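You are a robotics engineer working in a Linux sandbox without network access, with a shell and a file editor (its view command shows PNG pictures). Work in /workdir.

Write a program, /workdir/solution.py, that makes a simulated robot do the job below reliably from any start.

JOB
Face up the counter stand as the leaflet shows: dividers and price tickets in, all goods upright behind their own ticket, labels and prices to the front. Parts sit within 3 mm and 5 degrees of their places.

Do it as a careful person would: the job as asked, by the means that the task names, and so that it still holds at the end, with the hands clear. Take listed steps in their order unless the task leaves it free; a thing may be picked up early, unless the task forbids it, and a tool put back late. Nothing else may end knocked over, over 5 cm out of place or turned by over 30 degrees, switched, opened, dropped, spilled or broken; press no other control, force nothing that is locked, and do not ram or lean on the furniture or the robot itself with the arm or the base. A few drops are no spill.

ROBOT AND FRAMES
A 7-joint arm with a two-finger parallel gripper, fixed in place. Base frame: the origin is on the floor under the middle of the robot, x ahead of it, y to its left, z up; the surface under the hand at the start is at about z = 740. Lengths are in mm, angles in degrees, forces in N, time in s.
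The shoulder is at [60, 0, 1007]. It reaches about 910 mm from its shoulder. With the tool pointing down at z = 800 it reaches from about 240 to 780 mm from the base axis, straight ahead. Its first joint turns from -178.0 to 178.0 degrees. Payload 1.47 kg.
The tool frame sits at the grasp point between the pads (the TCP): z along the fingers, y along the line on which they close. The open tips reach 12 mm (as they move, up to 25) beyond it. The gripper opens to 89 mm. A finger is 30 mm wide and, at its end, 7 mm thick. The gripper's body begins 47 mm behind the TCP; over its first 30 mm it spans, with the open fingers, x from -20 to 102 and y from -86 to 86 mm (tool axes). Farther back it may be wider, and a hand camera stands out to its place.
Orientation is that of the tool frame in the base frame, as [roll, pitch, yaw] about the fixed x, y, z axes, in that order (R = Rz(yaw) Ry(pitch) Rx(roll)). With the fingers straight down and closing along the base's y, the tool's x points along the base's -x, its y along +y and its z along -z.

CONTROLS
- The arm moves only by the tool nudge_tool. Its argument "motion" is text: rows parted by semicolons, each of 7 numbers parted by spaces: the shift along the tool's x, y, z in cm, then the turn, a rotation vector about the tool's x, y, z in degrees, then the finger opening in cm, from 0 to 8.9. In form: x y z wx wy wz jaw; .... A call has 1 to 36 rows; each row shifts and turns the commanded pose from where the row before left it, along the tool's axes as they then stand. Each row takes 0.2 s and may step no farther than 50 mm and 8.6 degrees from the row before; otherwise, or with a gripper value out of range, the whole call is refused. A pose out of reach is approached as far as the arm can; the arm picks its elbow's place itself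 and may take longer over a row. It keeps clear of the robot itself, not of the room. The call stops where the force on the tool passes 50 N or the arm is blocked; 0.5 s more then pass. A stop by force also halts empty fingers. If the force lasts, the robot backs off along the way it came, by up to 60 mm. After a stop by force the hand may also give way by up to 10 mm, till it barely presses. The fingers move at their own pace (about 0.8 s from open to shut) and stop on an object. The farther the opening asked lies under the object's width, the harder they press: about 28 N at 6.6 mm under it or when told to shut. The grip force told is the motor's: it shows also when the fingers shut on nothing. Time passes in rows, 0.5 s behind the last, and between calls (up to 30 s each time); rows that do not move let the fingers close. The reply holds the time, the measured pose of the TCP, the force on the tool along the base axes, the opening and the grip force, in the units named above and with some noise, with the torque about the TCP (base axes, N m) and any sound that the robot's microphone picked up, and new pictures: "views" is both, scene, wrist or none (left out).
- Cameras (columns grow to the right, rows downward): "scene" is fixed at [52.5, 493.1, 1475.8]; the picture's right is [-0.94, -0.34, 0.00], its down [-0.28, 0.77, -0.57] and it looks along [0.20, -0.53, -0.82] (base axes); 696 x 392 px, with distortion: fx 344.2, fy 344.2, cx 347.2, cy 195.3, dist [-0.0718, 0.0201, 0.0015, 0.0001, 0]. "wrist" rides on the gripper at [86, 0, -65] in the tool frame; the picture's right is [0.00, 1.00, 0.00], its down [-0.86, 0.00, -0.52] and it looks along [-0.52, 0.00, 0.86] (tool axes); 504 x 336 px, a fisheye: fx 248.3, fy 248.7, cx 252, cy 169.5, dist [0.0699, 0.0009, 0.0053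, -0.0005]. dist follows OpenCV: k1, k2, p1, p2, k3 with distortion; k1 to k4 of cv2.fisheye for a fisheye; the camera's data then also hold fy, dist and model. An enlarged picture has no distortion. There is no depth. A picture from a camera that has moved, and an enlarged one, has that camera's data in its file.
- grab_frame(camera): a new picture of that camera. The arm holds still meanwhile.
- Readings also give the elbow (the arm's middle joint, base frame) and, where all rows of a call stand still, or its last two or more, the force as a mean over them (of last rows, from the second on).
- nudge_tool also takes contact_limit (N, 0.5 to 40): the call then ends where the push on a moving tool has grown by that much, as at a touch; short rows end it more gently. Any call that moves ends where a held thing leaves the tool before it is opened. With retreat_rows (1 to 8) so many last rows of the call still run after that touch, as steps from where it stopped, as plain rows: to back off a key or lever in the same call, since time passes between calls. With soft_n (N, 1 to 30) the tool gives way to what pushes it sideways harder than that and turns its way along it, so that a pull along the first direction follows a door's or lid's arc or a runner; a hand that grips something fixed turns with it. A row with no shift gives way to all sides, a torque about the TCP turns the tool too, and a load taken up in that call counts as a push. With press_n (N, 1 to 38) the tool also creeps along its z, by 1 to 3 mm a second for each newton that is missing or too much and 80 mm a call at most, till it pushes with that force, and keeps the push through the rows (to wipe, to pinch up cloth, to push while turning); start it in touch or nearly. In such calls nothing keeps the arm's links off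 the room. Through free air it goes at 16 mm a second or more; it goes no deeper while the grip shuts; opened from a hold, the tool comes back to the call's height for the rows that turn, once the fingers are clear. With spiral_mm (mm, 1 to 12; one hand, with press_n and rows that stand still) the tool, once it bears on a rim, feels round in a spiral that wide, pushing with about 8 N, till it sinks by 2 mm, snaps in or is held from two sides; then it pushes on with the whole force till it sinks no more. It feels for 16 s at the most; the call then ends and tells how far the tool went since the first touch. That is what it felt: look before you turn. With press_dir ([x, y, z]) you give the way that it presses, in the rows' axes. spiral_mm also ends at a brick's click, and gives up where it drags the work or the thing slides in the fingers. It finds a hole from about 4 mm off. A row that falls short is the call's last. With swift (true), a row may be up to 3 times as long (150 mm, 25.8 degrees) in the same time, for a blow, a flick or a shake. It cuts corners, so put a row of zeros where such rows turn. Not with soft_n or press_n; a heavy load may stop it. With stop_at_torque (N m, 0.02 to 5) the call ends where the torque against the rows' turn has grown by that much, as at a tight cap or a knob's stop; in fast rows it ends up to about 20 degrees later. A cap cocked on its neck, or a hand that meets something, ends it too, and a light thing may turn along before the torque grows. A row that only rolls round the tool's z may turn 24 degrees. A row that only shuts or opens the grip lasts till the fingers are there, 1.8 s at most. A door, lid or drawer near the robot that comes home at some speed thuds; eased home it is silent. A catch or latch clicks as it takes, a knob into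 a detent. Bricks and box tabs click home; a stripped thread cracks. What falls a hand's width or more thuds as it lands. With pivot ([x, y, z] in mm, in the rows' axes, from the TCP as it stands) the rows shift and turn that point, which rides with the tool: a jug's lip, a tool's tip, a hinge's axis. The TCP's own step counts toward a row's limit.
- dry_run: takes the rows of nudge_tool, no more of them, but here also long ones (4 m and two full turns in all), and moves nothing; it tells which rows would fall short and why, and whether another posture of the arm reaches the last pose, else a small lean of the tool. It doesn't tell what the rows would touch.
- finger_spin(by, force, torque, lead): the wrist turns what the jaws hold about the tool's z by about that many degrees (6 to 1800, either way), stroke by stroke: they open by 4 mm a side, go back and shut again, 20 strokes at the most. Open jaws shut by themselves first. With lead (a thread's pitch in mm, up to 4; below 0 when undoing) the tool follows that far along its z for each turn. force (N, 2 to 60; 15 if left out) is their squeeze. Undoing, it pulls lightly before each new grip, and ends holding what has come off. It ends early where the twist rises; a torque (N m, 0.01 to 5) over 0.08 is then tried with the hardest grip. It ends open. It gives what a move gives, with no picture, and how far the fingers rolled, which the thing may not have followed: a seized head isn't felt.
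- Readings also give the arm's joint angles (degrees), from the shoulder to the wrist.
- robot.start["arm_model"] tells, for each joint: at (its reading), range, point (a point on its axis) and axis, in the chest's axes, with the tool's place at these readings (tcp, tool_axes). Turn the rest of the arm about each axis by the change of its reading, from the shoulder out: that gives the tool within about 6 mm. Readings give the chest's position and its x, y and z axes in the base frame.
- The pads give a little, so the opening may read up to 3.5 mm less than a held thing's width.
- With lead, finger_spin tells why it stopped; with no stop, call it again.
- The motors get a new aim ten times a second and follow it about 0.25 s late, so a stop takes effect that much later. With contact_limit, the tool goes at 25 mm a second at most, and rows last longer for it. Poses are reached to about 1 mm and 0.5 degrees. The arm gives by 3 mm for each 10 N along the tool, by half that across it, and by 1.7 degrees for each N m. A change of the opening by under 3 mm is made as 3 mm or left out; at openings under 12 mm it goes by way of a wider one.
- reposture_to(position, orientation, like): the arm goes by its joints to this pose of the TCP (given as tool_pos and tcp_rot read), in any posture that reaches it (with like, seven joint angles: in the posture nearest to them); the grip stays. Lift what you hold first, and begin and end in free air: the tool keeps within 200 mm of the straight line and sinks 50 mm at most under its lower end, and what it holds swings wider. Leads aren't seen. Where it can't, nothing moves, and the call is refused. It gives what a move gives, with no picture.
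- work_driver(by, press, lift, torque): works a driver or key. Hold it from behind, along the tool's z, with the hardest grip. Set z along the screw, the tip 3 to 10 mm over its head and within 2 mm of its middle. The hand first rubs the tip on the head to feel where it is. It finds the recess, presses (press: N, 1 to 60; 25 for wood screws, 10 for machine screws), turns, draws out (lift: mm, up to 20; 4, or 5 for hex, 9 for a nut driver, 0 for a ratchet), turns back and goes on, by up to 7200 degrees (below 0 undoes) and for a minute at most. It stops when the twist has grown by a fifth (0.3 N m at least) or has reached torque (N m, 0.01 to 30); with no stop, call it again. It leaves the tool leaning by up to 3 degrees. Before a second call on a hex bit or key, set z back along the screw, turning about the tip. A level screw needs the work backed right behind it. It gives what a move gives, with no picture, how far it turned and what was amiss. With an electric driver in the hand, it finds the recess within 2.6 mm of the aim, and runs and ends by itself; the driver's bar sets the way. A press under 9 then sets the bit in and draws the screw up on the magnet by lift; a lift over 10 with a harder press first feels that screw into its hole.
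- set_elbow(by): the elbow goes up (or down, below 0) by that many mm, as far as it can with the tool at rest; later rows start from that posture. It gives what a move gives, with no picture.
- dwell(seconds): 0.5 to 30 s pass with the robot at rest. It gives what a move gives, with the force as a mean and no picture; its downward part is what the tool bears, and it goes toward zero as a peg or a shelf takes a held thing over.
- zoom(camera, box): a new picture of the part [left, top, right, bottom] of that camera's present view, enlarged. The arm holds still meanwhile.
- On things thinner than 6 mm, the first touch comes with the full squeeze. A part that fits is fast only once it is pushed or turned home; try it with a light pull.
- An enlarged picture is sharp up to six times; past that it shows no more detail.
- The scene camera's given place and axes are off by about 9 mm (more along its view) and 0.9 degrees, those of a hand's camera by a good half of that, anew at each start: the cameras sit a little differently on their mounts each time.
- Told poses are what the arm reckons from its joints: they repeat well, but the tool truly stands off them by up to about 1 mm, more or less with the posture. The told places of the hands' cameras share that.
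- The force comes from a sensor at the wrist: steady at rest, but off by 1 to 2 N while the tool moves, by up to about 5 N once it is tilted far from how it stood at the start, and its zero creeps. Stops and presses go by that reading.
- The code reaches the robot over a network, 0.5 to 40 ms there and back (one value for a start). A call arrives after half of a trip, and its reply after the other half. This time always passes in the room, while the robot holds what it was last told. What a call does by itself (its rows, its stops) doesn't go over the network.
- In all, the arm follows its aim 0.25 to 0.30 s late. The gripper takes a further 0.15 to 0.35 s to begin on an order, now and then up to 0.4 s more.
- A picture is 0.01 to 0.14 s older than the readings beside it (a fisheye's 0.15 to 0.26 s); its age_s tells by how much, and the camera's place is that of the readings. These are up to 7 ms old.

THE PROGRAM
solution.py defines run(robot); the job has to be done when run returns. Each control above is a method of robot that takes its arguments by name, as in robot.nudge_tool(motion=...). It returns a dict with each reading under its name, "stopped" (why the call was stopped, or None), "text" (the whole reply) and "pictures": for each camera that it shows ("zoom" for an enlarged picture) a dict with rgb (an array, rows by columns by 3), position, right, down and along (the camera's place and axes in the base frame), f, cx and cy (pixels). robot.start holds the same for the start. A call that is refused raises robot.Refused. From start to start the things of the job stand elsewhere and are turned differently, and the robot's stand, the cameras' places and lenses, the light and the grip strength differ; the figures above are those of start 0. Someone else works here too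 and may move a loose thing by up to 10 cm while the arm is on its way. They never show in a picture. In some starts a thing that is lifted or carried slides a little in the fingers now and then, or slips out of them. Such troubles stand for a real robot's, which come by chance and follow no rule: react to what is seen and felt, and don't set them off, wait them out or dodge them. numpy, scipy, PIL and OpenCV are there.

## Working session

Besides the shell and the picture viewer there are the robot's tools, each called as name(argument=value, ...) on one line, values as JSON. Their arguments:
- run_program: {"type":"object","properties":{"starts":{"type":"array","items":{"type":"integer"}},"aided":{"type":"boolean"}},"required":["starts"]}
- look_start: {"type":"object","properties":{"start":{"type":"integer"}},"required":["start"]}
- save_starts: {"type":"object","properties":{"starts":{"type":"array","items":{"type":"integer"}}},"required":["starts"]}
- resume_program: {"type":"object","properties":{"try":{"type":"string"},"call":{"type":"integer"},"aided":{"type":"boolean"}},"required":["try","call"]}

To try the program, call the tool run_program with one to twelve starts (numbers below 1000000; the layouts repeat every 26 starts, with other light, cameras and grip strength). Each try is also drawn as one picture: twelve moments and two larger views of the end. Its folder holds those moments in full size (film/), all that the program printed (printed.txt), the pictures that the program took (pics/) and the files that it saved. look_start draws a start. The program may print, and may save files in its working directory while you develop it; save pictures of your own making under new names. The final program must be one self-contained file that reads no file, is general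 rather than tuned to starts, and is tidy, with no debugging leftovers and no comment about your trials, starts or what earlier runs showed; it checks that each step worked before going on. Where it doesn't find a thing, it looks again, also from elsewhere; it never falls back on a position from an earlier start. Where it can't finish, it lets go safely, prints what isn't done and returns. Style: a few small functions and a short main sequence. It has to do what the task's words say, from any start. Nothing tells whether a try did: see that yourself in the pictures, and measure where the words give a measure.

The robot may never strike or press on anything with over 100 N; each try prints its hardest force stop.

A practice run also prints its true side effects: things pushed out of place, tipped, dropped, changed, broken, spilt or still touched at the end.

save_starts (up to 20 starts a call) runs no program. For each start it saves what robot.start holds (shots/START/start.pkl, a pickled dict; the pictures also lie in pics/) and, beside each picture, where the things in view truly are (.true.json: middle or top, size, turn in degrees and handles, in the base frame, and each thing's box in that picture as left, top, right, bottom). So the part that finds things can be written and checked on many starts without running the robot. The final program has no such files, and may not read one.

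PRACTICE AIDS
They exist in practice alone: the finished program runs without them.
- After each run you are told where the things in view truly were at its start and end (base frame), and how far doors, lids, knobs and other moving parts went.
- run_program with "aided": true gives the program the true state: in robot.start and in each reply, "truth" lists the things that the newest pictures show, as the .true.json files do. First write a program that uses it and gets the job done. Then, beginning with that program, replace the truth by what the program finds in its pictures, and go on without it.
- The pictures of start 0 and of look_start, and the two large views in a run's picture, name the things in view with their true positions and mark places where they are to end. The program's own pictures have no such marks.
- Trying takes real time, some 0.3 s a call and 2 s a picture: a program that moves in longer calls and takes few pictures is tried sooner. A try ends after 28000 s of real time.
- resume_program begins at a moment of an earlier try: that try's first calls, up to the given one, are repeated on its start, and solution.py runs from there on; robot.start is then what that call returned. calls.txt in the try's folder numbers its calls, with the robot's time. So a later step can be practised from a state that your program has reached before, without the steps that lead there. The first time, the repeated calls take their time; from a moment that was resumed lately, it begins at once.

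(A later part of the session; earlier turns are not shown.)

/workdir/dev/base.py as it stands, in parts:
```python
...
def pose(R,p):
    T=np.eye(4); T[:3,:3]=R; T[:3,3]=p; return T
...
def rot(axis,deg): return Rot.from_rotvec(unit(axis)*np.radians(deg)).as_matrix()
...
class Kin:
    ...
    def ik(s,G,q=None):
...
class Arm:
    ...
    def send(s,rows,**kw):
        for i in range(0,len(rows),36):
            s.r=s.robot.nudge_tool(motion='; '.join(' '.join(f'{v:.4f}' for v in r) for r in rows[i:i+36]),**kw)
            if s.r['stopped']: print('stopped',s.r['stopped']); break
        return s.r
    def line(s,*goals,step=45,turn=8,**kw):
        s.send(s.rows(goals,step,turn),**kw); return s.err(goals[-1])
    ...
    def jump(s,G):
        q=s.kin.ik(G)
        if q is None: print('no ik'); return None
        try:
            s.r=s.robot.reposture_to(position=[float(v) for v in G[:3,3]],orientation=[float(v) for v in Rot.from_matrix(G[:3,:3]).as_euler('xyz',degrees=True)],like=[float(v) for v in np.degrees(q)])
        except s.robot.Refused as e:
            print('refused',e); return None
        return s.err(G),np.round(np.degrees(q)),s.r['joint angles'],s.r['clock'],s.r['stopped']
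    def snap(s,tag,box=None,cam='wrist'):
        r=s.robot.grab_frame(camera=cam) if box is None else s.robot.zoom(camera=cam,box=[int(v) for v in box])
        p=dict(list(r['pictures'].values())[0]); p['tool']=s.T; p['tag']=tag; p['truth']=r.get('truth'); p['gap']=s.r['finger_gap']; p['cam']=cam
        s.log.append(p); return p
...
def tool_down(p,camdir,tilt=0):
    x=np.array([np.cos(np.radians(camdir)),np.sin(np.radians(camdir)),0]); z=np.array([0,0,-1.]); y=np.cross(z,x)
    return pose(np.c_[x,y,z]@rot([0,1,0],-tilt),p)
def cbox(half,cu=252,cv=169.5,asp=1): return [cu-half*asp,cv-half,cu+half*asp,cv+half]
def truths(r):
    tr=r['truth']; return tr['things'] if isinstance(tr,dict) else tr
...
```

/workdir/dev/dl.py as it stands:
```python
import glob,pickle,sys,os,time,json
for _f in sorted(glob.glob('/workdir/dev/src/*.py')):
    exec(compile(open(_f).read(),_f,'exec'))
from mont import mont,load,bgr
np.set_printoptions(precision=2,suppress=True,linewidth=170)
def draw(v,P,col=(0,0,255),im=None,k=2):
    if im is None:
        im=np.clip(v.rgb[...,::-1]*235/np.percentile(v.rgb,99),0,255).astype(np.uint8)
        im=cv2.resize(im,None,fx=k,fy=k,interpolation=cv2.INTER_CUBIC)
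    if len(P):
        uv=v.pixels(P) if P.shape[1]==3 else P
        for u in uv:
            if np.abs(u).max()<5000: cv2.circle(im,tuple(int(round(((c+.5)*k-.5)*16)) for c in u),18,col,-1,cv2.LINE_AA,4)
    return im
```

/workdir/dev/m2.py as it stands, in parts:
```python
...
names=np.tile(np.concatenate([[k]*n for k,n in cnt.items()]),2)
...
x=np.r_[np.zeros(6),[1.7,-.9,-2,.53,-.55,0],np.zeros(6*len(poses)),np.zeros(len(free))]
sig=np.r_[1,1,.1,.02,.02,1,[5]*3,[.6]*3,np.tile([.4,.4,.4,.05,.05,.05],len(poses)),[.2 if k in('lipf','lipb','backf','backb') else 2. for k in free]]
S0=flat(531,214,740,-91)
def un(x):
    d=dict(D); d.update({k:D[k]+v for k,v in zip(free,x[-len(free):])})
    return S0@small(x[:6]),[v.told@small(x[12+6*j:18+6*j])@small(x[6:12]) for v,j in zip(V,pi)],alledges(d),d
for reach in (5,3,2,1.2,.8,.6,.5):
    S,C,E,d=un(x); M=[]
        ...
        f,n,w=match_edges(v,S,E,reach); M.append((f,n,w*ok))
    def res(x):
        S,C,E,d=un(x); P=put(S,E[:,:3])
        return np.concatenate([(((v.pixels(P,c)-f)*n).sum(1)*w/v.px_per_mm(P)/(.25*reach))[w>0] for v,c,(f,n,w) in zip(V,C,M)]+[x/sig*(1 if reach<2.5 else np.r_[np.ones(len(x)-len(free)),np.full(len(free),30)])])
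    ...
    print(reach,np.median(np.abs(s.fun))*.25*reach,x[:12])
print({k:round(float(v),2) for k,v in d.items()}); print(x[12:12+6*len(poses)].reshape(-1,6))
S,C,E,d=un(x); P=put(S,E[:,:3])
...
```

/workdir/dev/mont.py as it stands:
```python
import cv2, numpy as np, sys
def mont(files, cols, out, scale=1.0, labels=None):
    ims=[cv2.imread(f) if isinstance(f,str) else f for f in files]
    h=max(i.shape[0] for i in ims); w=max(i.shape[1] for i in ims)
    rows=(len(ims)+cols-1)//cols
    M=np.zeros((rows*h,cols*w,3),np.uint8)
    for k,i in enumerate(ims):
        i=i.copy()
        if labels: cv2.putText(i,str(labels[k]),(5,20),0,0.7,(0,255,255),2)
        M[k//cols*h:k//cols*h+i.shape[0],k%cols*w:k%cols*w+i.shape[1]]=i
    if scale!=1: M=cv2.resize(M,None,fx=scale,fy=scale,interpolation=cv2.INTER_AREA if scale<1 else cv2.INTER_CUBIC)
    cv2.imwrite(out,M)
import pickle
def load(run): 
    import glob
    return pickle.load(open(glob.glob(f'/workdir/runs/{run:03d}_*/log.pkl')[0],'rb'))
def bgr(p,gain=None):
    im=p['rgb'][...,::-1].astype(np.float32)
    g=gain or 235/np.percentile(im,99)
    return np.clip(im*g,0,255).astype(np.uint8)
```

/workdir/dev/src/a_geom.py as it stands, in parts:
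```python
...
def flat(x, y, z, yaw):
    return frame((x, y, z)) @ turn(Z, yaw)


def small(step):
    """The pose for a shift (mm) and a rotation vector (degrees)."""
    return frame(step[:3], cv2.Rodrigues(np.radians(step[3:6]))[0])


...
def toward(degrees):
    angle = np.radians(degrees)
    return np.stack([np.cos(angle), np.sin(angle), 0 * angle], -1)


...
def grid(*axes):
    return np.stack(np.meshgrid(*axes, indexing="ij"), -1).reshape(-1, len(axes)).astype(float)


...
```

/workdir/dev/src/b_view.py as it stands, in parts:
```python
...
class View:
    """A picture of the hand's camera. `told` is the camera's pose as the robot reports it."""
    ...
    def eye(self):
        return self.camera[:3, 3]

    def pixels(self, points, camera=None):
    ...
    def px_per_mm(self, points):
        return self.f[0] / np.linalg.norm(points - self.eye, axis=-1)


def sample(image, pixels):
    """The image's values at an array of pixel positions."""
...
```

View /workdir/dev/a.png

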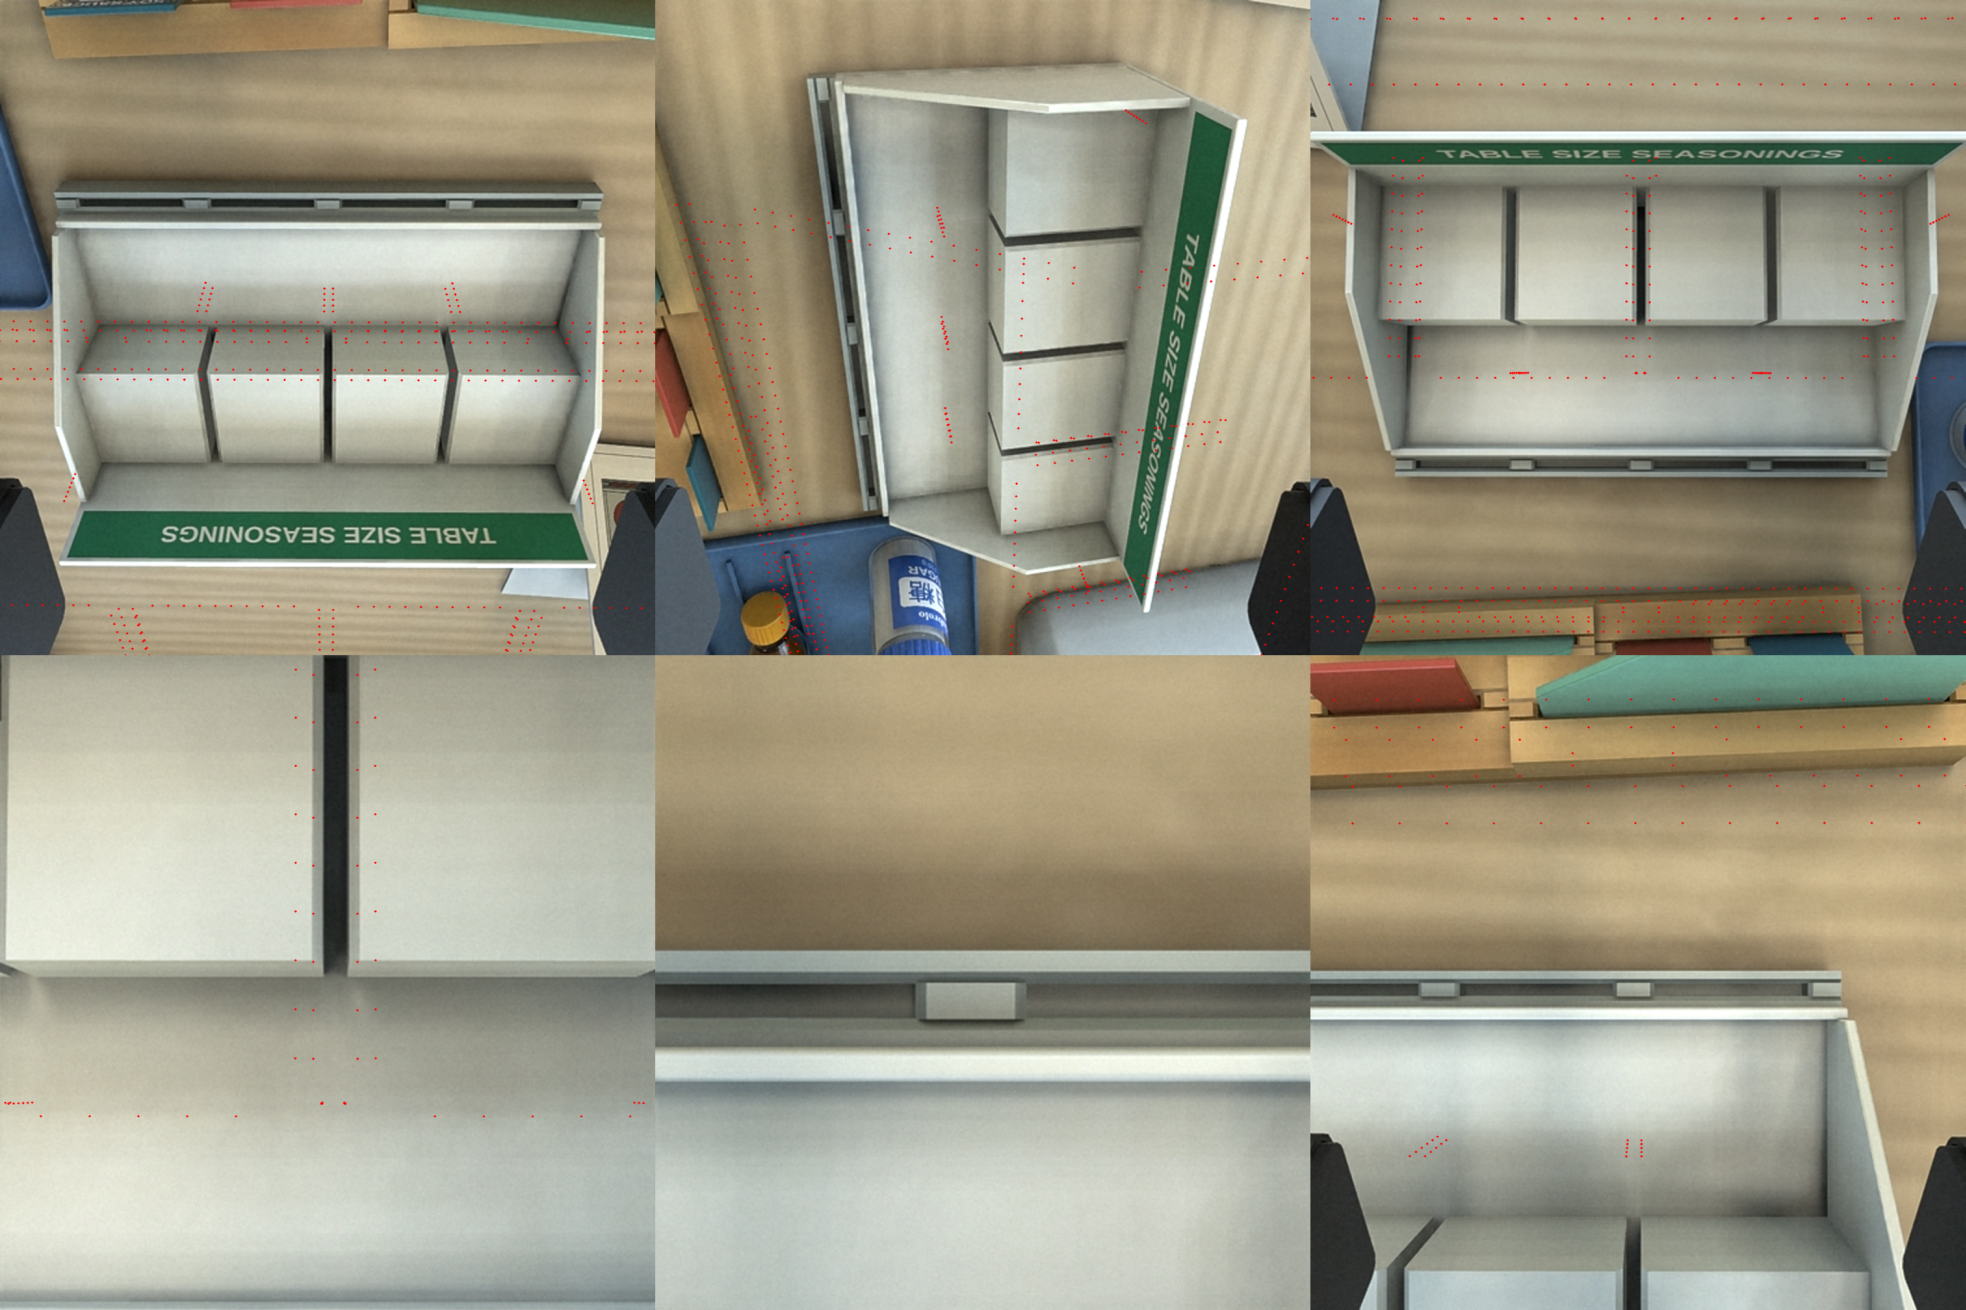

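```bash
cd /workdir/dev; cat >> src/b_view.py <<'E'


def settle(misses, weight, state, spread, scale):
    """Robust least squares on misses(state) in mm; `spread` says how far from zero each unknown may be."""
    miss = misses(state)
    slopes = np.stack([(misses(state + 0.01 * d) - miss) / 0.01 for d in np.eye(len(state))], 1)
    trust = min(1.0, 150 / max(weight.sum(), 1)) / 0.3 ** 2
    step = np.zeros(len(state))
    for _ in range(5):
        pull = trust * weight / (1 + ((miss + slopes @ step) / scale) ** 2)
        normal = slopes.T @ (slopes * pull[:, None]) + np.diag(spread ** -2.0)
        step = -np.linalg.solve(normal, slopes.T @ (pull * miss) + state / spread ** 2)
    return state + step
E
python3 - <<'E'
s=open('m2.py').read()
a=s.index("    def res(x):"); b=s.index("print({k:round")
s=s[:a]+'''    sc=[v.px_per_mm(put(S,E[:,:3])) for v in V]
    def res(x):
        S,C,E,d=un(x); P=put(S,E[:,:3])
        return np.concatenate([(((v.pixels(P,c)-f)*n).sum(1)/k)[w>0] for v,c,(f,n,w),k in zip(V,C,M,sc)])
    W=np.concatenate([w[w>0] for f,n,w in M])
    x=settle(res,W,x,sig*3*(1 if reach<2.5 else np.r_[np.ones(len(x)-len(free)),np.full(len(free),.03)]),.25*reach)
    print(reach,np.median(np.abs(res(x))),x[:12])
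r=res(x); nm=np.concatenate([names[w>0] for f,n,w in M])
print({str(k):(int((nm==k).sum()),round(float(np.median(np.abs(r[nm==k]))),2)) for k in np.unique(nm)})
'''+s[b:]
s=s.replace("sig=np.r_[1,1,.1,.02,.02,1,[5]*3,[.6]*3,np.tile([.4,.4,.4,.05,.05,.05],len(poses)),[.2 if k in('lipf','lipb','backf','backb') else 2. for k in free]]",
"sig=np.r_[.2,.2,.02,.002,.002,.2,[2]*3,[.3]*3,np.tile([.1,.1,.1,.02,.02,.02],len(poses)),[.03 if k in('backf','backb','top','ry') else .5 for k in free]]").replace("(5,3,2,1.2,.8,.6,.5)","(5,3,2,1.5,1.2,1,.8,.7,.6)")
open('m2.py','w').write(s)
E
time python3 m2.py
```

```text
5 0.195359619944589 [ 0.2  -0.41  0.01 -0.    0.    0.13  0.43  0.68  4.29  0.62 -0.34 -0.18]
3 0.16194762948612523 [ 0.18 -0.39  0.01 -0.    0.    0.15  0.44  0.75  4.16  0.64 -0.34 -0.2 ]
2 0.13512742513542736 [ 0.21 -0.8  -0.    0.    0.    0.17  0.32  0.78  3.11  0.57 -0.31 -0.19]
1.5 0.11585028481760952 [ 0.21 -0.8  -0.    0.    0.    0.16  0.32  0.82  3.09  0.57 -0.31 -0.18]
1.2 0.11047247696324425 [ 0.21 -0.75 -0.    0.    0.    0.15  0.32  0.9   3.02  0.59 -0.31 -0.18]
1 0.10838295718093785 [ 0.21 -0.72 -0.    0.    0.    0.14  0.36  0.95  2.98  0.6  -0.32 -0.18]
0.8 0.10830110359525114 [ 0.2  -0.7  -0.    0.    0.    0.14  0.42  1.    2.96  0.62 -0.32 -0.17]
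0.7 0.10743359250634252 [ 0.21 -0.68 -0.    0.    0.    0.13  0.49  1.05  2.94  0.63 -0.33 -0.17]
0.6 0.10711807106530193 [ 0.21 -0.66 -0.    0.    0.    0.13  0.54  1.12  2.94  0.64 -0.34 -0.17]
{'bx0': (26, 0.24), 'bx1': (24, 0.31), 'bx2': (24, 0.29), 'bx3': (18, 0.58), 'h0': (258, 0.05), 'h1': (208, 0.06), 'hx': (63, 0.06), 'lipb': (406, 0.07), 'lipf': (393, 0.08), 'pb0': (124, 0.09), 'pb1': (111, 0.13), 'pf0': (130, 0.1), 'pf1': (120, 0.13), 'railf': (373, 0.05), 'railf2': (368, 0.26), 'ris0': (202, 0.11), 'ris1': (136, 0.08), 's00': (185, 0.17), 's01': (177, 0.11), 's02': (149, 0.15), 's10': (174, 0.19), 's11': (174, 0.12), 's12': (139, 0.18), 'sd0': (80, 0.07), 'sd1': (100, 0.15), 'sl0': (155, 0.09), 'sl1': (188, 0.17), 'sv0': (120, 0.2), 'sv1': (111, 0.16), 'sv2': (94, 0.2), 'tb': (161, 0.1), 'tf': (200, 0.9)}
{'hx': 135.9, 'h0': 93.29, 'h1': 122.81, 'hy': 75.8, 'ris': 57.02, 'ry': 6.0, 's1': 4.35, 's0': 2.4, 'sz': 54.65, 'pitch': 68.0, 'lipz': 23.15, 'lipf': -67.83, 'lipb': -63.78, 'railz': 15.69, 'railf': -80.52, 'railf2': -77.46, 'sidez': 86.41, 'sidey': 16.14, 'side0': 30.9, 'sideo': 140.06, 'sidei': 136.39, 'top': 124.97, 'backf': 75.98, 'backb': 79.98, 'pb': -71.71, 'pf': -76.06, 'pz': 14.0, 'bx': 5.95, 'bz': 15.48, 'floor': 8.0, 'railb': -70.0}
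[[-0.07  0.02  0.08 -0.   -0.02  0.  ]
 [ 0.05  0.   -0.12 -0.01  0.01  0.  ]
 [-0.02 -0.01  0.02  0.   -0.   -0.  ]
 [-0.06  0.05  0.02 -0.01 -0.01  0.01]
 [ 0.13  0.11  0.01 -0.02  0.03  0.01]
 [-0.04 -0.17 -0.    0.04 -0.01 -0.02]]
real	0m2.903s
user	0m3.875s
sys	0m0.199s
```

View /workdir/dev/a.png

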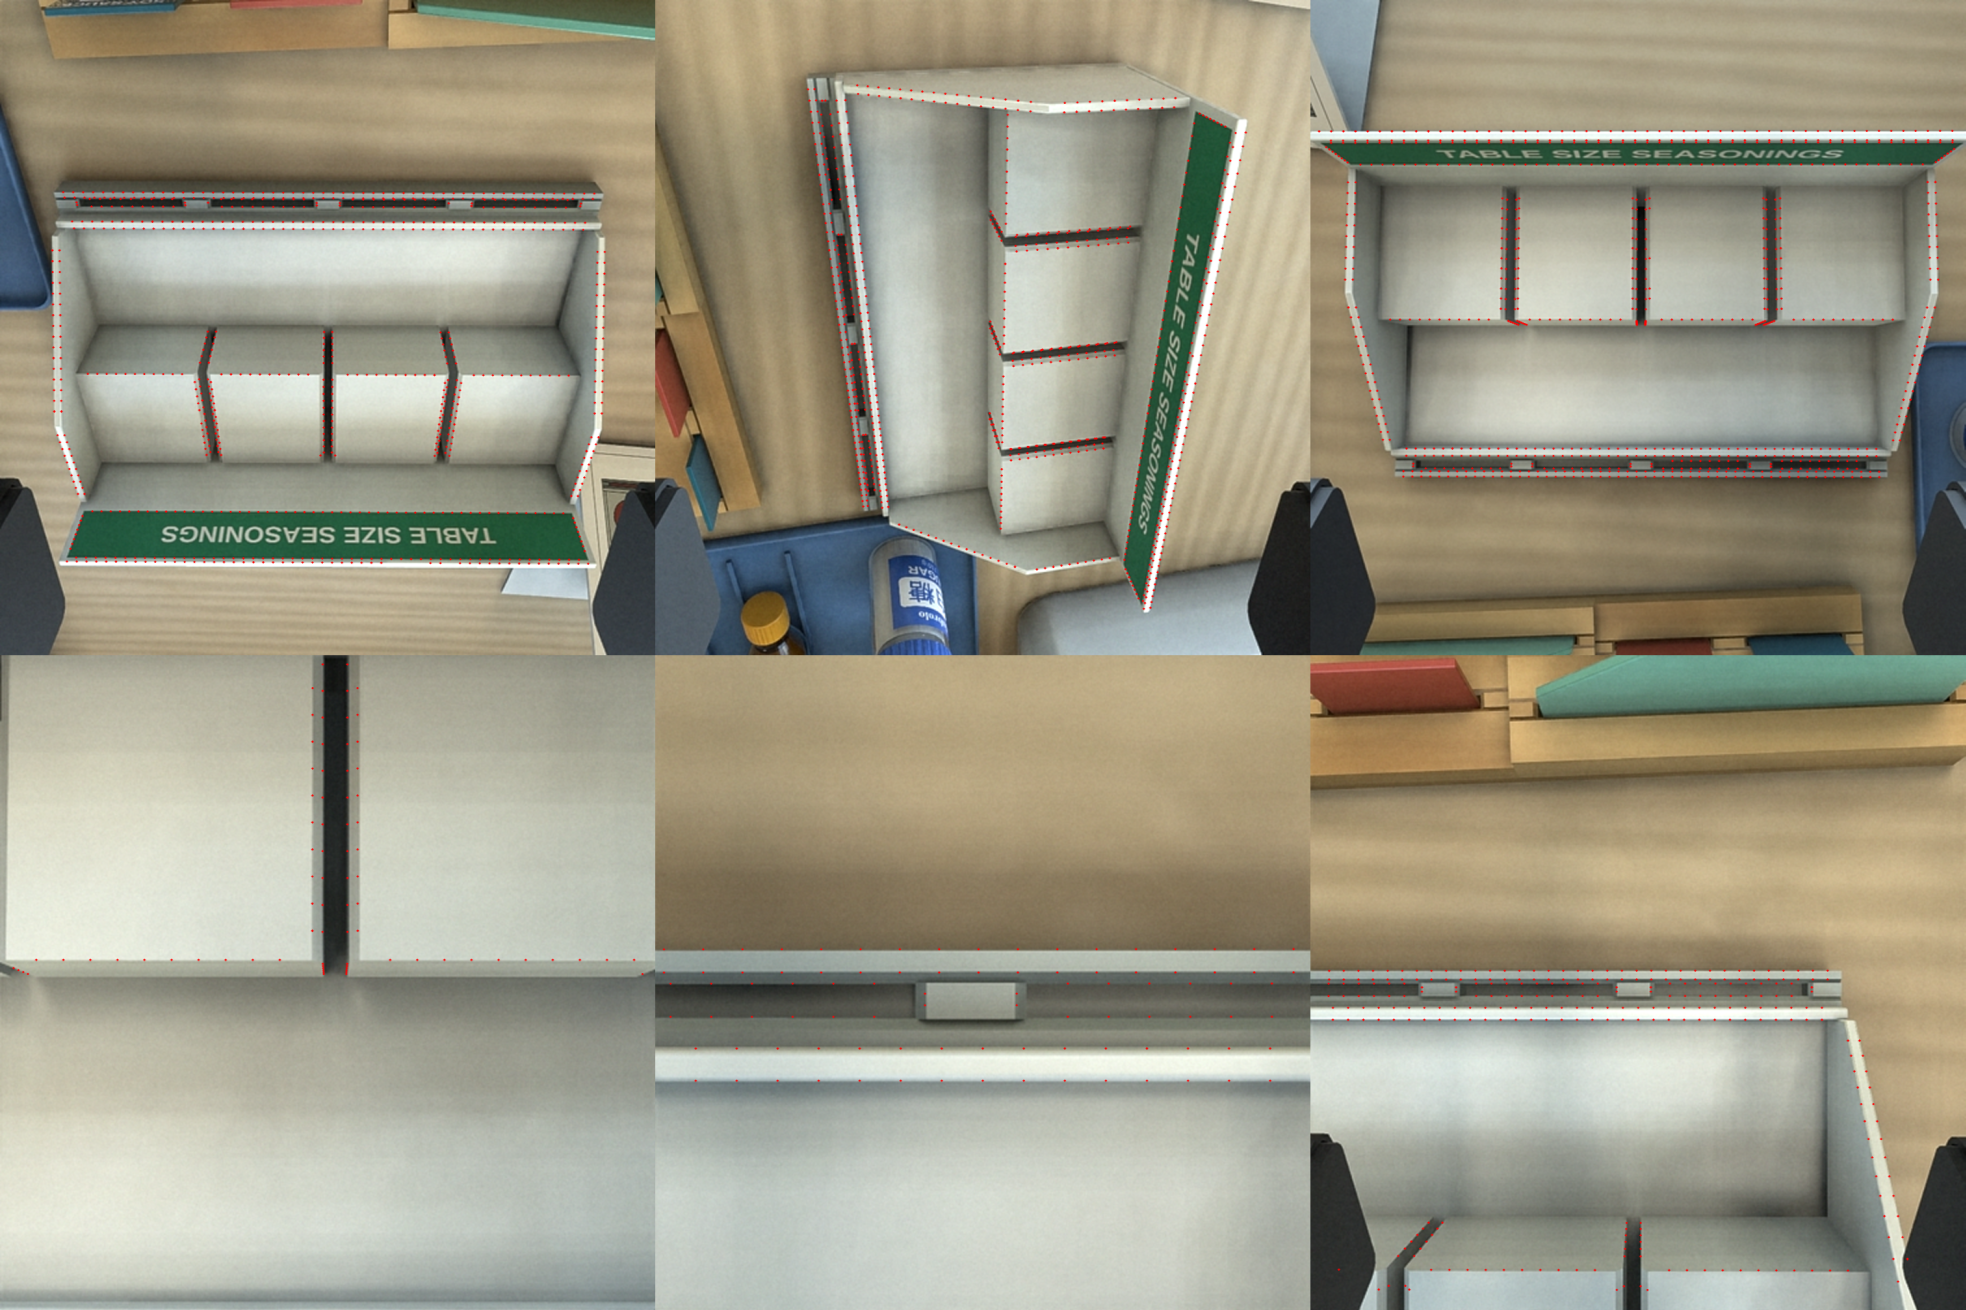

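```bash
cd /workdir; cat > dev/x4.py <<'E'
def run(robot):
    a=Arm(robot); t0=time.time()
    tr=truths(robot.start); Z=np.array([0,0,1.])
    J=lambda:(a.r['joint angles'],a.r['clock'])
    print(a.jump(tool_down([600,100,950],215)))
    for yaw in (200,190,180,170,160,150):
        print(yaw,a.line(tool_down([600,100,950],yaw)),J())
    for yaw in (170,190,215):
        print(yaw,a.line(tool_down([600,100,950],yaw)),J())
    print('near')
    print(a.line(tool_down([420,100,1000],220)),J())
    for yaw in (200,190,180,170):
        print(yaw,a.line(tool_down([420,100,1000],yaw)),J())
    print(a.line(tool_down([420,100,1000],230)),J())
    print('long')
    print(a.line(tool_down([400,300,1050],260),tool_down([200,550,1000],300)),J())
    print(a.line(tool_down([400,300,1050],260),tool_down([450,-250,1000],300)),J())
    print('fine')
    G=tool_down([450,-250,1000],300)
    for i in range(5):
        print(a.line(G),np.round(a.snap('s',cbox(30))['position'],1),a.r['tool_pos'],a.r['tcp_rot'])
    for i in range(3):
        a.send([[0,0,0,0,0,0,8.9]]*2); print('still',np.round(a.snap('s',cbox(30))['position'],1),a.r['tool_pos'],a.r['tcp_rot'])
    for i in range(4):
        a.send([[0.03,0,0,0,0,0,8.9],[0,0,0,0,0,0,8.9]]); print('0.3',np.round(a.snap('s',cbox(30))['position'],1),a.r['tool_pos'],a.r['tcp_rot'])
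    a.send([[4.5,0,0,0,0,0,8.9]]); print('45',np.round(a.snap('s',cbox(30))['position'],1),a.r['tool_pos'],a.r['tcp_rot'])
    for i in range(2):
        a.send([[0,0,0,0,0,0,8.9]]*2); print('still',np.round(a.snap('s',cbox(30))['position'],1),a.r['tool_pos'],a.r['tcp_rot'])
    print('far')
    print(a.jump(tool_down([600,400,1000],250,20)))
    for r in (740,780,800,820,840):
        G=tool_down([60+r*0.8,r*0.6,1000],216.9+30,0); G[:3,:3]=rot([0.6,-0.8,0],25)@G[:3,:3]
        print(r,a.line(G),J(),a.kin.ik(G) is not None)
E
cat dev/base.py dev/x4.py > solution.py
```

```text
(no output)
```

run_program(starts=[8], aided=true)

```text
start 8: the program ran to its end; ended at 57 s after 54 calls; force stops 0; side effects: none; picture: runs/009_start8/film.png
truly, at the start (base frame, mm): counter stand middle [516.0, 193.0, 802.0], turned -85.0 degrees; lane divider middle [299.0, 267.0, 787.0], turned -2.0 degrees; lane divider middle [335.0, 265.0, 787.0], turned -2.0 degrees; lane divider middle [371.0, 264.0, 787.0], turned -2.0 degrees; soy sauce price ticket middle [359.0, 73.0, 764.0], turned -92.0 degrees; small soy sauce bottle middle [370.0, 500.0, 767.0], turned 0.0 degrees; small soy sauce bottle middle [473.0, -143.0, 819.0], turned 68.0 degrees; vinegar price ticket middle [301.0, 148.0, 764.0], turned -92.0 degrees; small vinegar bottle middle [470.0, 505.0, 819.0], turned -165.0 degrees; small vinegar bottle middle [370.0, -120.0, 767.0], turned -180.0 degrees; sugar price ticket middle [299.0, 74.0, 764.0], turned -92.0 degrees; small sugar jar middle [470.0, 421.0, 795.0], turned -30.0 degrees; small sugar jar middle [470.0, -41.0, 795.0], turned 130.0 degrees; salt price ticket middle [361.0, 147.0, 764.0], turned -92.0 degrees; small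 salt jar middle [470.0, 589.0, 795.0], turned 40.0 degrees; small salt jar middle [461.0, -282.0, 791.0], turned -147.0 degrees
truly, at the end (base frame, mm): counter stand middle [516.0, 193.0, 802.0], turned -85.0 degrees; lane divider middle [299.0, 267.0, 787.0], turned -2.0 degrees; lane divider middle [335.0, 265.0, 787.0], turned -2.0 degrees; lane divider middle [371.0, 264.0, 787.0], turned -2.0 degrees; soy sauce price ticket middle [359.0, 73.0, 764.0], turned -92.0 degrees; small soy sauce bottle middle [370.0, 500.0, 767.0], turned 0.0 degrees; small soy sauce bottle middle [473.0, -143.0, 819.0], turned 68.0 degrees; vinegar price ticket middle [301.0, 148.0, 764.0], turned -92.0 degrees; small vinegar bottle middle [470.0, 505.0, 819.0], turned -165.0 degrees; small vinegar bottle middle [370.0, -120.0, 767.0], turned -180.0 degrees; sugar price ticket middle [299.0, 74.0, 764.0], turned -92.0 degrees; small sugar jar middle [470.0, 421.0, 795.0], turned -30.0 degrees; small sugar jar middle [470.0, -41.0, 795.0], turned 130.0 degrees; salt price ticket middle [361.0, 147.0, 764.0], turned -92.0 degrees; small salt jar middle [470.0, 589.0, 795.0], turned 40.0 degrees; small salt jar middle [461.0, -282.0, 791.0], turned -147.0 degrees
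180 (array([ 0.7,  0. , -0.4]), np.float64(0.57)) ([80.3, 96.9, -133.3, 122.5, 69.9, 129.9, 133.7], 21.1)
170 (array([0.1, 0.5, 0.1]), np.float64(0.52)) ([79.2, 98.4, -134.5, 122.5, 70.6, 131.4, 142.2], 22.1)
(array([-0.2, -0.4, -0.4]), np.float64(0.14)) ([85.5, 91.7, -129.9, 123.4, 66.8, 123.5, 85.5], 24.3)
long
(array([1.9, 1. , 3.2]), np.float64(0.33)) ([116.5, 89.0, -128.3, 81.4, 95.4, 127.9, 96.9], 27.6)
(array([ 0.8, -0.4, -4.5]), np.float64(0.37)) ([42.9, 58.3, -107.8, 109.7, 54.4, 94.1, -13.3], 32.5)
fine
(array([ 0.3,  0.6, -0.5]), np.float64(0.17)) [ 493.9 -324.2 1063.7] [450.3, -249.4, 999.5] [-179.9, 0.1, -59.9]
(array([-0.5, -0.1,  0.7]), np.float64(0.41)) [ 493.9 -324.4 1064.8] [449.5, -250.1, 1000.7] [179.6, 0.1, -60.0]
(array([-0.6,  0. , -0.3]), np.float64(0.46)) [ 493.2 -324.2 1064.6] [449.4, -250.0, 999.7] [-179.8, -0.4, -59.9]
(array([ 0.8, -0.4, -0.5]), np.float64(0.55)) [ 494.  -325.5 1063.7] [450.8, -250.4, 999.5] [-179.9, 0.2, -60.5]
(array([-0.6,  0.4,  0.5]), np.float64(0.44)) [ 494.  -323.8 1064.9] [449.4, -249.6, 1000.5] [179.7, 0.1, -59.7]
still [ 494.  -323.9 1064.8] [449.3, -249.7, 1000.4] [179.6, 0.1, -59.7]
still [ 493.9 -323.9 1064.8] [449.3, -249.7, 1000.4] [179.6, 0.1, -59.7]
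still [ 494.  -323.9 1064.8] [449.3, -249.7, 1000.4] [179.6, 0.1, -59.7]
0.3 [ 494.5 -324.6 1064.8] [450.1, -250.5, 1000.3] [179.6, 0.1, -59.7]
0.3 [ 494.5 -324.6 1064.8] [450.0, -250.5, 1000.3] [179.6, 0.1, -59.7]
0.3 [ 494.5 -324.6 1064.8] [450.0, -250.5, 1000.3] [179.6, 0.1, -59.7]
0.3 [ 494.5 -324.6 1064.8] [450.0, -250.5, 1000.3] [179.6, 0.1, -59.7]
45 [ 517.6 -364.7 1064.6] [473.5, -290.0, 1000.7] [179.6, 0.2, -59.7]
still [ 517.8 -364.3 1064.8] [473.0, -289.9, 1000.5] [179.6, 0.1, -59.7]
still [ 517.8 -364.3 1064.9] [473.0, -289.9, 1000.6] [179.6, 0.1, -59.7]
far
((array([-0.8,  0.6,  0. ]), np.float64(0.32)), array([ 34.,  27.,  -2.,  81.,  15.,  57., 136.]), [34.9, 27.4, -2.3, 80.2, 15.3, 57.4, 136.5], 50.5, None)
740 (array([ 0.9, -1.1,  0.3]), np.float64(0.46)) ([41.5, 36.4, -7.3, 69.9, 6.2, 48.7, 146.8], 51.5) True
780 (array([0. , 0.7, 1.9]), np.float64(0.17)) ([40.1, 50.4, -7.1, 46.0, 6.2, 59.0, 147.8], 53.0) True
800 (array([-3.6, -2.2, -1.1]), np.float64(0.25)) ([38.5, 62.5, -6.6, 24.7, 6.2, 67.8, 148.7], 54.6) False
820 (array([-19.9, -14.2,  -2.1]), np.float64(0.25)) ([38.0, 61.3, -4.2, 27.2, 3.8, 66.6, 149.1], 56.2) False
840 (array([-35. , -26.1,  -1.8]), np.float64(0.27)) ([37.9, 62.0, -4.2, 25.7, 3.8, 67.1, 149.1], 57.0) False
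```

```bash
cd /workdir; head -16 runs/009_start8/printed.txt; cat runs/009_start8/calls.txt | head -20
```

```text
((array([-0.3, -0.3,  0.3]), np.float64(0.1)), array([ 11.,  16.,  -1., 100.,   0.,  64., 155.]), [14.2, 15.8, -4.2, 99.8, 1.2, 64.4, 154.7], 6.5, None)
200 (array([0.6, 0.3, 0. ]), np.float64(0.17)) ([15.7, 16.1, -5.9, 99.4, 1.9, 64.6, 169.3], 7.5)
190 (array([-0.3,  0.4,  0. ]), np.float64(0.25)) ([31.1, 17.0, -23.4, 99.7, 7.5, 64.7, 175.2], 8.6)
180 (array([0.4, 0.2, 0.1]), np.float64(0.25)) ([57.8, 25.7, -56.5, 98.7, 22.7, 68.0, 175.3], 9.6)
170 (array([-0.5, -0.3, -0.5]), np.float64(0.17)) ([68.0, 38.2, -74.7, 97.6, 38.4, 74.7, 175.5], 10.7)
160 (array([ 0. , -0.5,  0.6]), np.float64(0.22)) ([70.7, 57.7, -91.6, 95.4, 57.7, 88.3, 175.1], 11.7)
150 (array([-0.1, -0.7, -0.7]), np.float64(2.41)) ([62.3, 88.8, -117.1, 93.6, 86.7, 116.7, 175.3], 12.7)
170 (array([-0.1,  0.7,  0. ]), np.float64(0.3)) ([62.3, 88.2, -116.7, 93.1, 86.5, 116.8, 157.8], 13.8)
190 (array([0.4, 0.2, 0. ]), np.float64(0.17)) ([62.3, 87.9, -116.4, 93.1, 86.2, 116.4, 137.8], 15.0)
215 (array([-0.4,  0. , -0.1]), np.float64(0.14)) ([62.7, 87.6, -116.0, 93.4, 85.7, 115.9, 112.7], 16.4)
near
(array([-0.6,  1.6, -0.5]), np.float64(0.41)) ([84.6, 93.3, -130.9, 123.4, 67.8, 125.0, 95.6], 18.0)
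200 (array([ 0.7, -0.4,  0.9]), np.float64(0.3)) ([82.5, 94.6, -131.8, 122.5, 68.3, 127.0, 114.2], 19.1)
190 (array([-0.5, -0.5,  0. ]), np.float64(0.3)) ([81.3, 96.3, -132.9, 122.8, 69.2, 128.8, 123.3], 20.1)
180 (array([ 0.7,  0. , -0.4]), np.float64(0.57)) ([80.3, 96.9, -133.3, 122.5, 69.9, 129.9, 133.7], 21.1)
170 (array([0.1, 0.5, 0.1]), np.float64(0.52)) ([79.2, 98.4, -134.5, 122.5, 70.6, 131.4, 142.2], 22.1)
1 6.5 s reposture_to
2 7.5 s nudge_tool
3 8.6 s nudge_tool
4 9.6 s nudge_tool
5 10.7 s nudge_tool
6 11.7 s nudge_tool
7 12.7 s nudge_tool
8 13.8 s nudge_tool
9 15.0 s nudge_tool
10 16.4 s nudge_tool
11 18.0 s nudge_tool
12 19.1 s nudge_tool
13 20.1 s nudge_tool
14 21.1 s nudge_tool
15 22.1 s nudge_tool
16 24.3 s nudge_tool
17 27.6 s nudge_tool
18 32.5 s nudge_tool
19 33.3 s nudge_tool
20 33.3 s zoom
```

```bash
cd /workdir; cat > dev/x4.py <<'E'
def run(robot):
    a=Arm(robot); t0=time.time()
    G=tool_down([550,100,950],240)
    print(a.jump(G))
    C=G.copy()
    def go(*rows):
        nonlocal C
        for r in rows: C=C@pose(Rot.from_rotvec(r[3:6],degrees=True).as_matrix(),np.array(r[:3]))
        a.send([[r[0]/10,r[1]/10,r[2]/10,*r[3:6],8.9] for r in rows]+[[0,0,0,0,0,0,8.9]]*2)
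        E=np.linalg.inv(C)@a.T
        return '%5.1f %5.1f %5.1f |%5.2f %5.2f %5.2f'%(*E[:3,3],*Rot.from_matrix(E[:3,:3]).as_rotvec(degrees=True))
    print('backforth')
    for i in range(4): print(go([0,0,-10,0,0,0]),'     ',go([0,0,10,0,0,0]))
    print('both in one')
    for i in range(4): print(go([0,0,-3,0,0,0],[0,0,3,0,0,0]))
    print('0.25 steps')
    for i in range(5): print(go([.25,0,0,0,0,0]),'     ',go([.25,0,0,0,0,0]))
    print('0.12 deg steps')
    for i in range(4): print(go([0,0,0,0,.12,0]),'     ',go([0,0,0,0,.12,0]))
    print('2mm steps')
    for i in range(4): print(go([0,0,2,0,0,0]),'     ',go([0,0,2,0,0,0]))
    print('slow')
    for i in range(3): print(go(*[[0,0,-1.5,0,0,0]]*10),'     ',go(*[[0,0,1.5,0,0,0]]*10))
    print('repost')
    for i in range(3):
        a.jump(tool_down([550,150,980],240)); print(a.jump(G)[0])
E
cat dev/base.py dev/x4.py > solution.py
```

```text
(no output)
```

run_program(starts=[8], aided=true)

```text
start 8: the program ran to its end; ended at 75 s after 51 calls; force stops 0; side effects: none; picture: runs/010_start8/film.png
truly, at the start (base frame, mm): counter stand middle [516.0, 193.0, 802.0], turned -85.0 degrees; lane divider middle [299.0, 267.0, 787.0], turned -2.0 degrees; lane divider middle [335.0, 265.0, 787.0], turned -2.0 degrees; lane divider middle [371.0, 264.0, 787.0], turned -2.0 degrees; soy sauce price ticket middle [359.0, 73.0, 764.0], turned -92.0 degrees; small soy sauce bottle middle [370.0, 500.0, 767.0], turned 0.0 degrees; small soy sauce bottle middle [473.0, -143.0, 819.0], turned 68.0 degrees; vinegar price ticket middle [301.0, 148.0, 764.0], turned -92.0 degrees; small vinegar bottle middle [470.0, 505.0, 819.0], turned -165.0 degrees; small vinegar bottle middle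 [370.0, -120.0, 767.0], turned -180.0 degrees; sugar price ticket middle [299.0, 74.0, 764.0], turned -92.0 degrees; small sugar jar middle [470.0, 421.0, 795.0], turned -30.0 degrees; small sugar jar middle [470.0, -41.0, 795.0], turned 130.0 degrees; salt price ticket middle [361.0, 147.0, 764.0], turned -92.0 degrees; small salt jar middle [470.0, 589.0, 795.0], turned 40.0 degrees; small salt jar middle [461.0, -282.0, 791.0], turned -147.0 degrees
truly, at the end (base frame, mm): counter stand middle [516.0, 193.0, 802.0], turned -85.0 degrees; lane divider middle [299.0, 267.0, 787.0], turned -2.0 degrees; lane divider middle [335.0, 265.0, 787.0], turned -2.0 degrees; lane divider middle [371.0, 264.0, 787.0], turned -2.0 degrees; soy sauce price ticket middle [359.0, 73.0, 764.0], turned -92.0 degrees; small soy sauce bottle middle [370.0, 500.0, 767.0], turned 0.0 degrees; small soy sauce bottle middle [473.0, -143.0, 819.0], turned 68.0 degrees; vinegar price ticket middle [301.0, 148.0, 764.0], turned -92.0 degrees; small vinegar bottle middle [470.0, 505.0, 819.0], turned -165.0 degrees; small vinegar bottle middle [370.0, -120.0, 767.0], turned -180.0 degrees; sugar price ticket middle [299.0, 74.0, 764.0], turned -92.0 degrees; small sugar jar middle [470.0, 421.0, 795.0], turned -30.0 degrees; small sugar jar middle [470.0, -41.0, 795.0], turned 130.0 degrees; salt price ticket middle [361.0, 147.0, 764.0], turned -92.0 degrees; small salt jar middle [470.0, 589.0, 795.0], turned 40.0 degrees; small salt jar middle [461.0, -282.0, 791.0], turned -147.0 degrees
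((array([ 0.2, -0.4,  0.1]), np.float64(0.14)), array([ 12.,   7.,  -0., 112.,   0.,  61., 132.]), [12.1, 6.6, -0.6, 111.9, 0.1, 61.4, 131.3], 6.0, None)
backforth
  0.4   0.1   0.3 |-0.00 -0.10 -0.20         0.3  -0.1  -0.4 |-0.00 -0.10 -0.20
  0.5   0.3   0.1 |-0.00 -0.10 -0.20         0.3  -0.2   0.1 |-0.00 -0.10 -0.20
  0.5   0.1   0.1 |-0.00 -0.10 -0.20         0.3  -0.3   0.4 |-0.00 -0.10 -0.20
  0.2  -0.0  -0.3 |-0.00 -0.10 -0.20         0.2   0.1  -0.6 |-0.00 -0.10 -0.20
both in one
  0.3  -0.2   0.4 |-0.00 -0.10 -0.20
  0.4   0.0  -0.2 |-0.00 -0.10 -0.20
  0.4   0.0  -0.4 |-0.00 -0.10 -0.20
  0.2  -0.2  -0.5 |-0.00 -0.10 -0.20
0.25 steps
 -0.1  -0.2  -0.5 |-0.00 -0.10 -0.20        -0.4  -0.2  -0.5 |-0.00 -0.10 -0.20
 -0.6  -0.2  -0.5 |-0.00 -0.10 -0.20         0.1   0.2  -0.7 |-0.00 -0.10 -0.20
 -0.2   0.2  -0.7 |-0.00 -0.10 -0.20        -0.5   0.2  -0.7 |-0.00 -0.10 -0.20
 -0.7   0.2  -0.7 |-0.00 -0.10 -0.20        -1.0   0.2  -0.7 |-0.00 -0.10 -0.20
 -1.2   0.2  -0.7 |-0.00 -0.10 -0.20        -0.5   0.5  -0.4 |-0.00 -0.10 -0.20
0.12 deg steps
 -0.5   0.5  -0.4 | 0.00 -0.22 -0.20        -0.4   0.5  -0.4 | 0.00 -0.34 -0.20
 -0.3  -0.4  -0.5 |-0.20 -0.06 -0.20        -0.3  -0.4  -0.4 |-0.20 -0.08 -0.20
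 -0.3  -0.4  -0.4 |-0.20 -0.30 -0.20        -0.6   0.2  -0.3 | 0.20 -0.12 -0.20
 -0.7  -0.1  -0.0 | 0.00  0.16 -0.20        -0.7  -0.1  -0.1 | 0.00  0.04 -0.20
2mm steps
 -0.6  -0.3   0.4 | 0.00  0.04 -0.20        -0.9  -0.3   0.5 | 0.00  0.04 -0.20
 -0.2  -0.0  -0.0 | 0.00  0.04 -0.10        -0.1   0.0   0.2 | 0.00  0.04 -0.20
 -0.2   0.3   0.2 | 0.00  0.04 -0.20        -0.4   0.0   0.2 | 0.00  0.04 -0.20
 -0.3   0.1   0.1 | 0.00  0.04 -0.20        -0.3   0.1   0.1 | 0.00  0.04 -0.20
slow
 -0.4   0.3   0.2 | 0.00  0.04 -0.20        -0.7   0.1  -0.3 | 0.00  0.04 -0.20
 -0.5   0.0  -0.0 | 0.00  0.04 -0.20        -0.9   0.1  -0.1 | 0.00  0.04 -0.20
 -0.5   0.0  -0.3 | 0.00  0.04 -0.20        -0.7   0.2  -0.3 | 0.00  0.04 -0.20
repost
(array([ 0. , -0.1,  0.5]), np.float64(0.14))
(array([-0.2,  0.1,  0.1]), np.float64(0.22))
(array([ 0.3,  0.4, -0.3]), np.float64(0.14))
```

```bash
cd /workdir; head -8 runs/010_start8/printed.txt
```

```text
((array([ 0.2, -0.4,  0.1]), np.float64(0.14)), array([ 12.,   7.,  -0., 112.,   0.,  61., 132.]), [12.1, 6.6, -0.6, 111.9, 0.1, 61.4, 131.3], 6.0, None)
backforth
  0.4   0.1   0.3 |-0.00 -0.10 -0.20         0.3  -0.1  -0.4 |-0.00 -0.10 -0.20
  0.5   0.3   0.1 |-0.00 -0.10 -0.20         0.3  -0.2   0.1 |-0.00 -0.10 -0.20
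  0.5   0.1   0.1 |-0.00 -0.10 -0.20         0.3  -0.3   0.4 |-0.00 -0.10 -0.20
  0.2  -0.0  -0.3 |-0.00 -0.10 -0.20         0.2   0.1  -0.6 |-0.00 -0.10 -0.20
both in one
  0.3  -0.2   0.4 |-0.00 -0.10 -0.20
```

```bash
cd /workdir/dev; cat > m3.py <<'E'
from dl import *
MT=small(np.array([0.54,1.12,2.94,0.64,-0.34,-0.17]))
L=load(7)
def plane(v,T,xs,ys,k=6):
    g=grid(ys[::-1],xs); P=np.c_[g[:,1],0*g[:,0],g[:,0]]
    im=sample(v.rgb,v.pixels(put(T,P))).reshape(len(ys),len(xs),3)
    return np.clip(im[...,::-1]*235/np.percentile(v.rgb,99),0,255).astype(np.uint8).copy()
def gridl(im,xs,ys,st=10):
    im=im.copy()
    for i,x in enumerate(xs):
        if abs(x/st-round(x/st))<1e-6: im[::4,i]=(0,0,255); cv2.putText(im,'%d'%round(x),(i+2,12),0,.4,(0,0,0),1)
    for i,y in enumerate(ys[::-1]):
        if abs(y/st-round(y/st))<1e-6: im[i,::4]=(0,0,255); cv2.putText(im,'%d'%round(y),(2,i-2),0,.4,(0,0,0),1)
    return im
if __name__=='__main__':
    v=View(L[32],MT,89); xs=np.arange(-80,80,.2); ys=np.arange(0,100,.2)
    a=gridl(plane(v,flat(362,322,745,91),xs,ys),xs,ys)
    v=View(L[30],MT,89); b=gridl(plane(v,flat(358,322,745,91),xs,ys),xs,ys)
    v=View(L[38],MT,89); xs=np.arange(-40,40,.1); ys=np.arange(0,50,.1)
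    c=gridl(plane(v,flat(355.5,204,745,-89),xs,ys),xs,ys,5); d=gridl(plane(v,flat(356.5,130,745,-89),xs,ys),xs,ys,5)
    mont([a,b,c,d],2,'a.png')
    L=load(8); out=[]
    T={8:(473,-143,744,68,22),9:(473,-143,744,68,22),11:(470,421,744,-30,24),12:(470,421,744,-30,24),15:(461,-282,740,-147,24),16:(461,-282,740,-147,24)}
    for i,(x,y,z,yaw,r) in T.items():
        v=View(L[i],np.eye(4),89); back=i in(9,12,16)
        xs=np.arange(-90,90,.4); ys=np.arange(0,110,.25); g=grid(ys[::-1],xs)
        P=toward(g[:,1]-90+180*back)*r+np.outer(g[:,0],Z)
        im=sample(v.rgb,v.pixels(put(flat(x,y,z,yaw),P))).reshape(len(ys),len(xs),3)
        out.append(gridl(np.clip(im[...,::-1]*235/np.percentile(v.rgb,99),0,255).astype(np.uint8),xs,ys))
    mont(out,3,'b.png')
E
python3 m3.py
```

```text
(no output)
```

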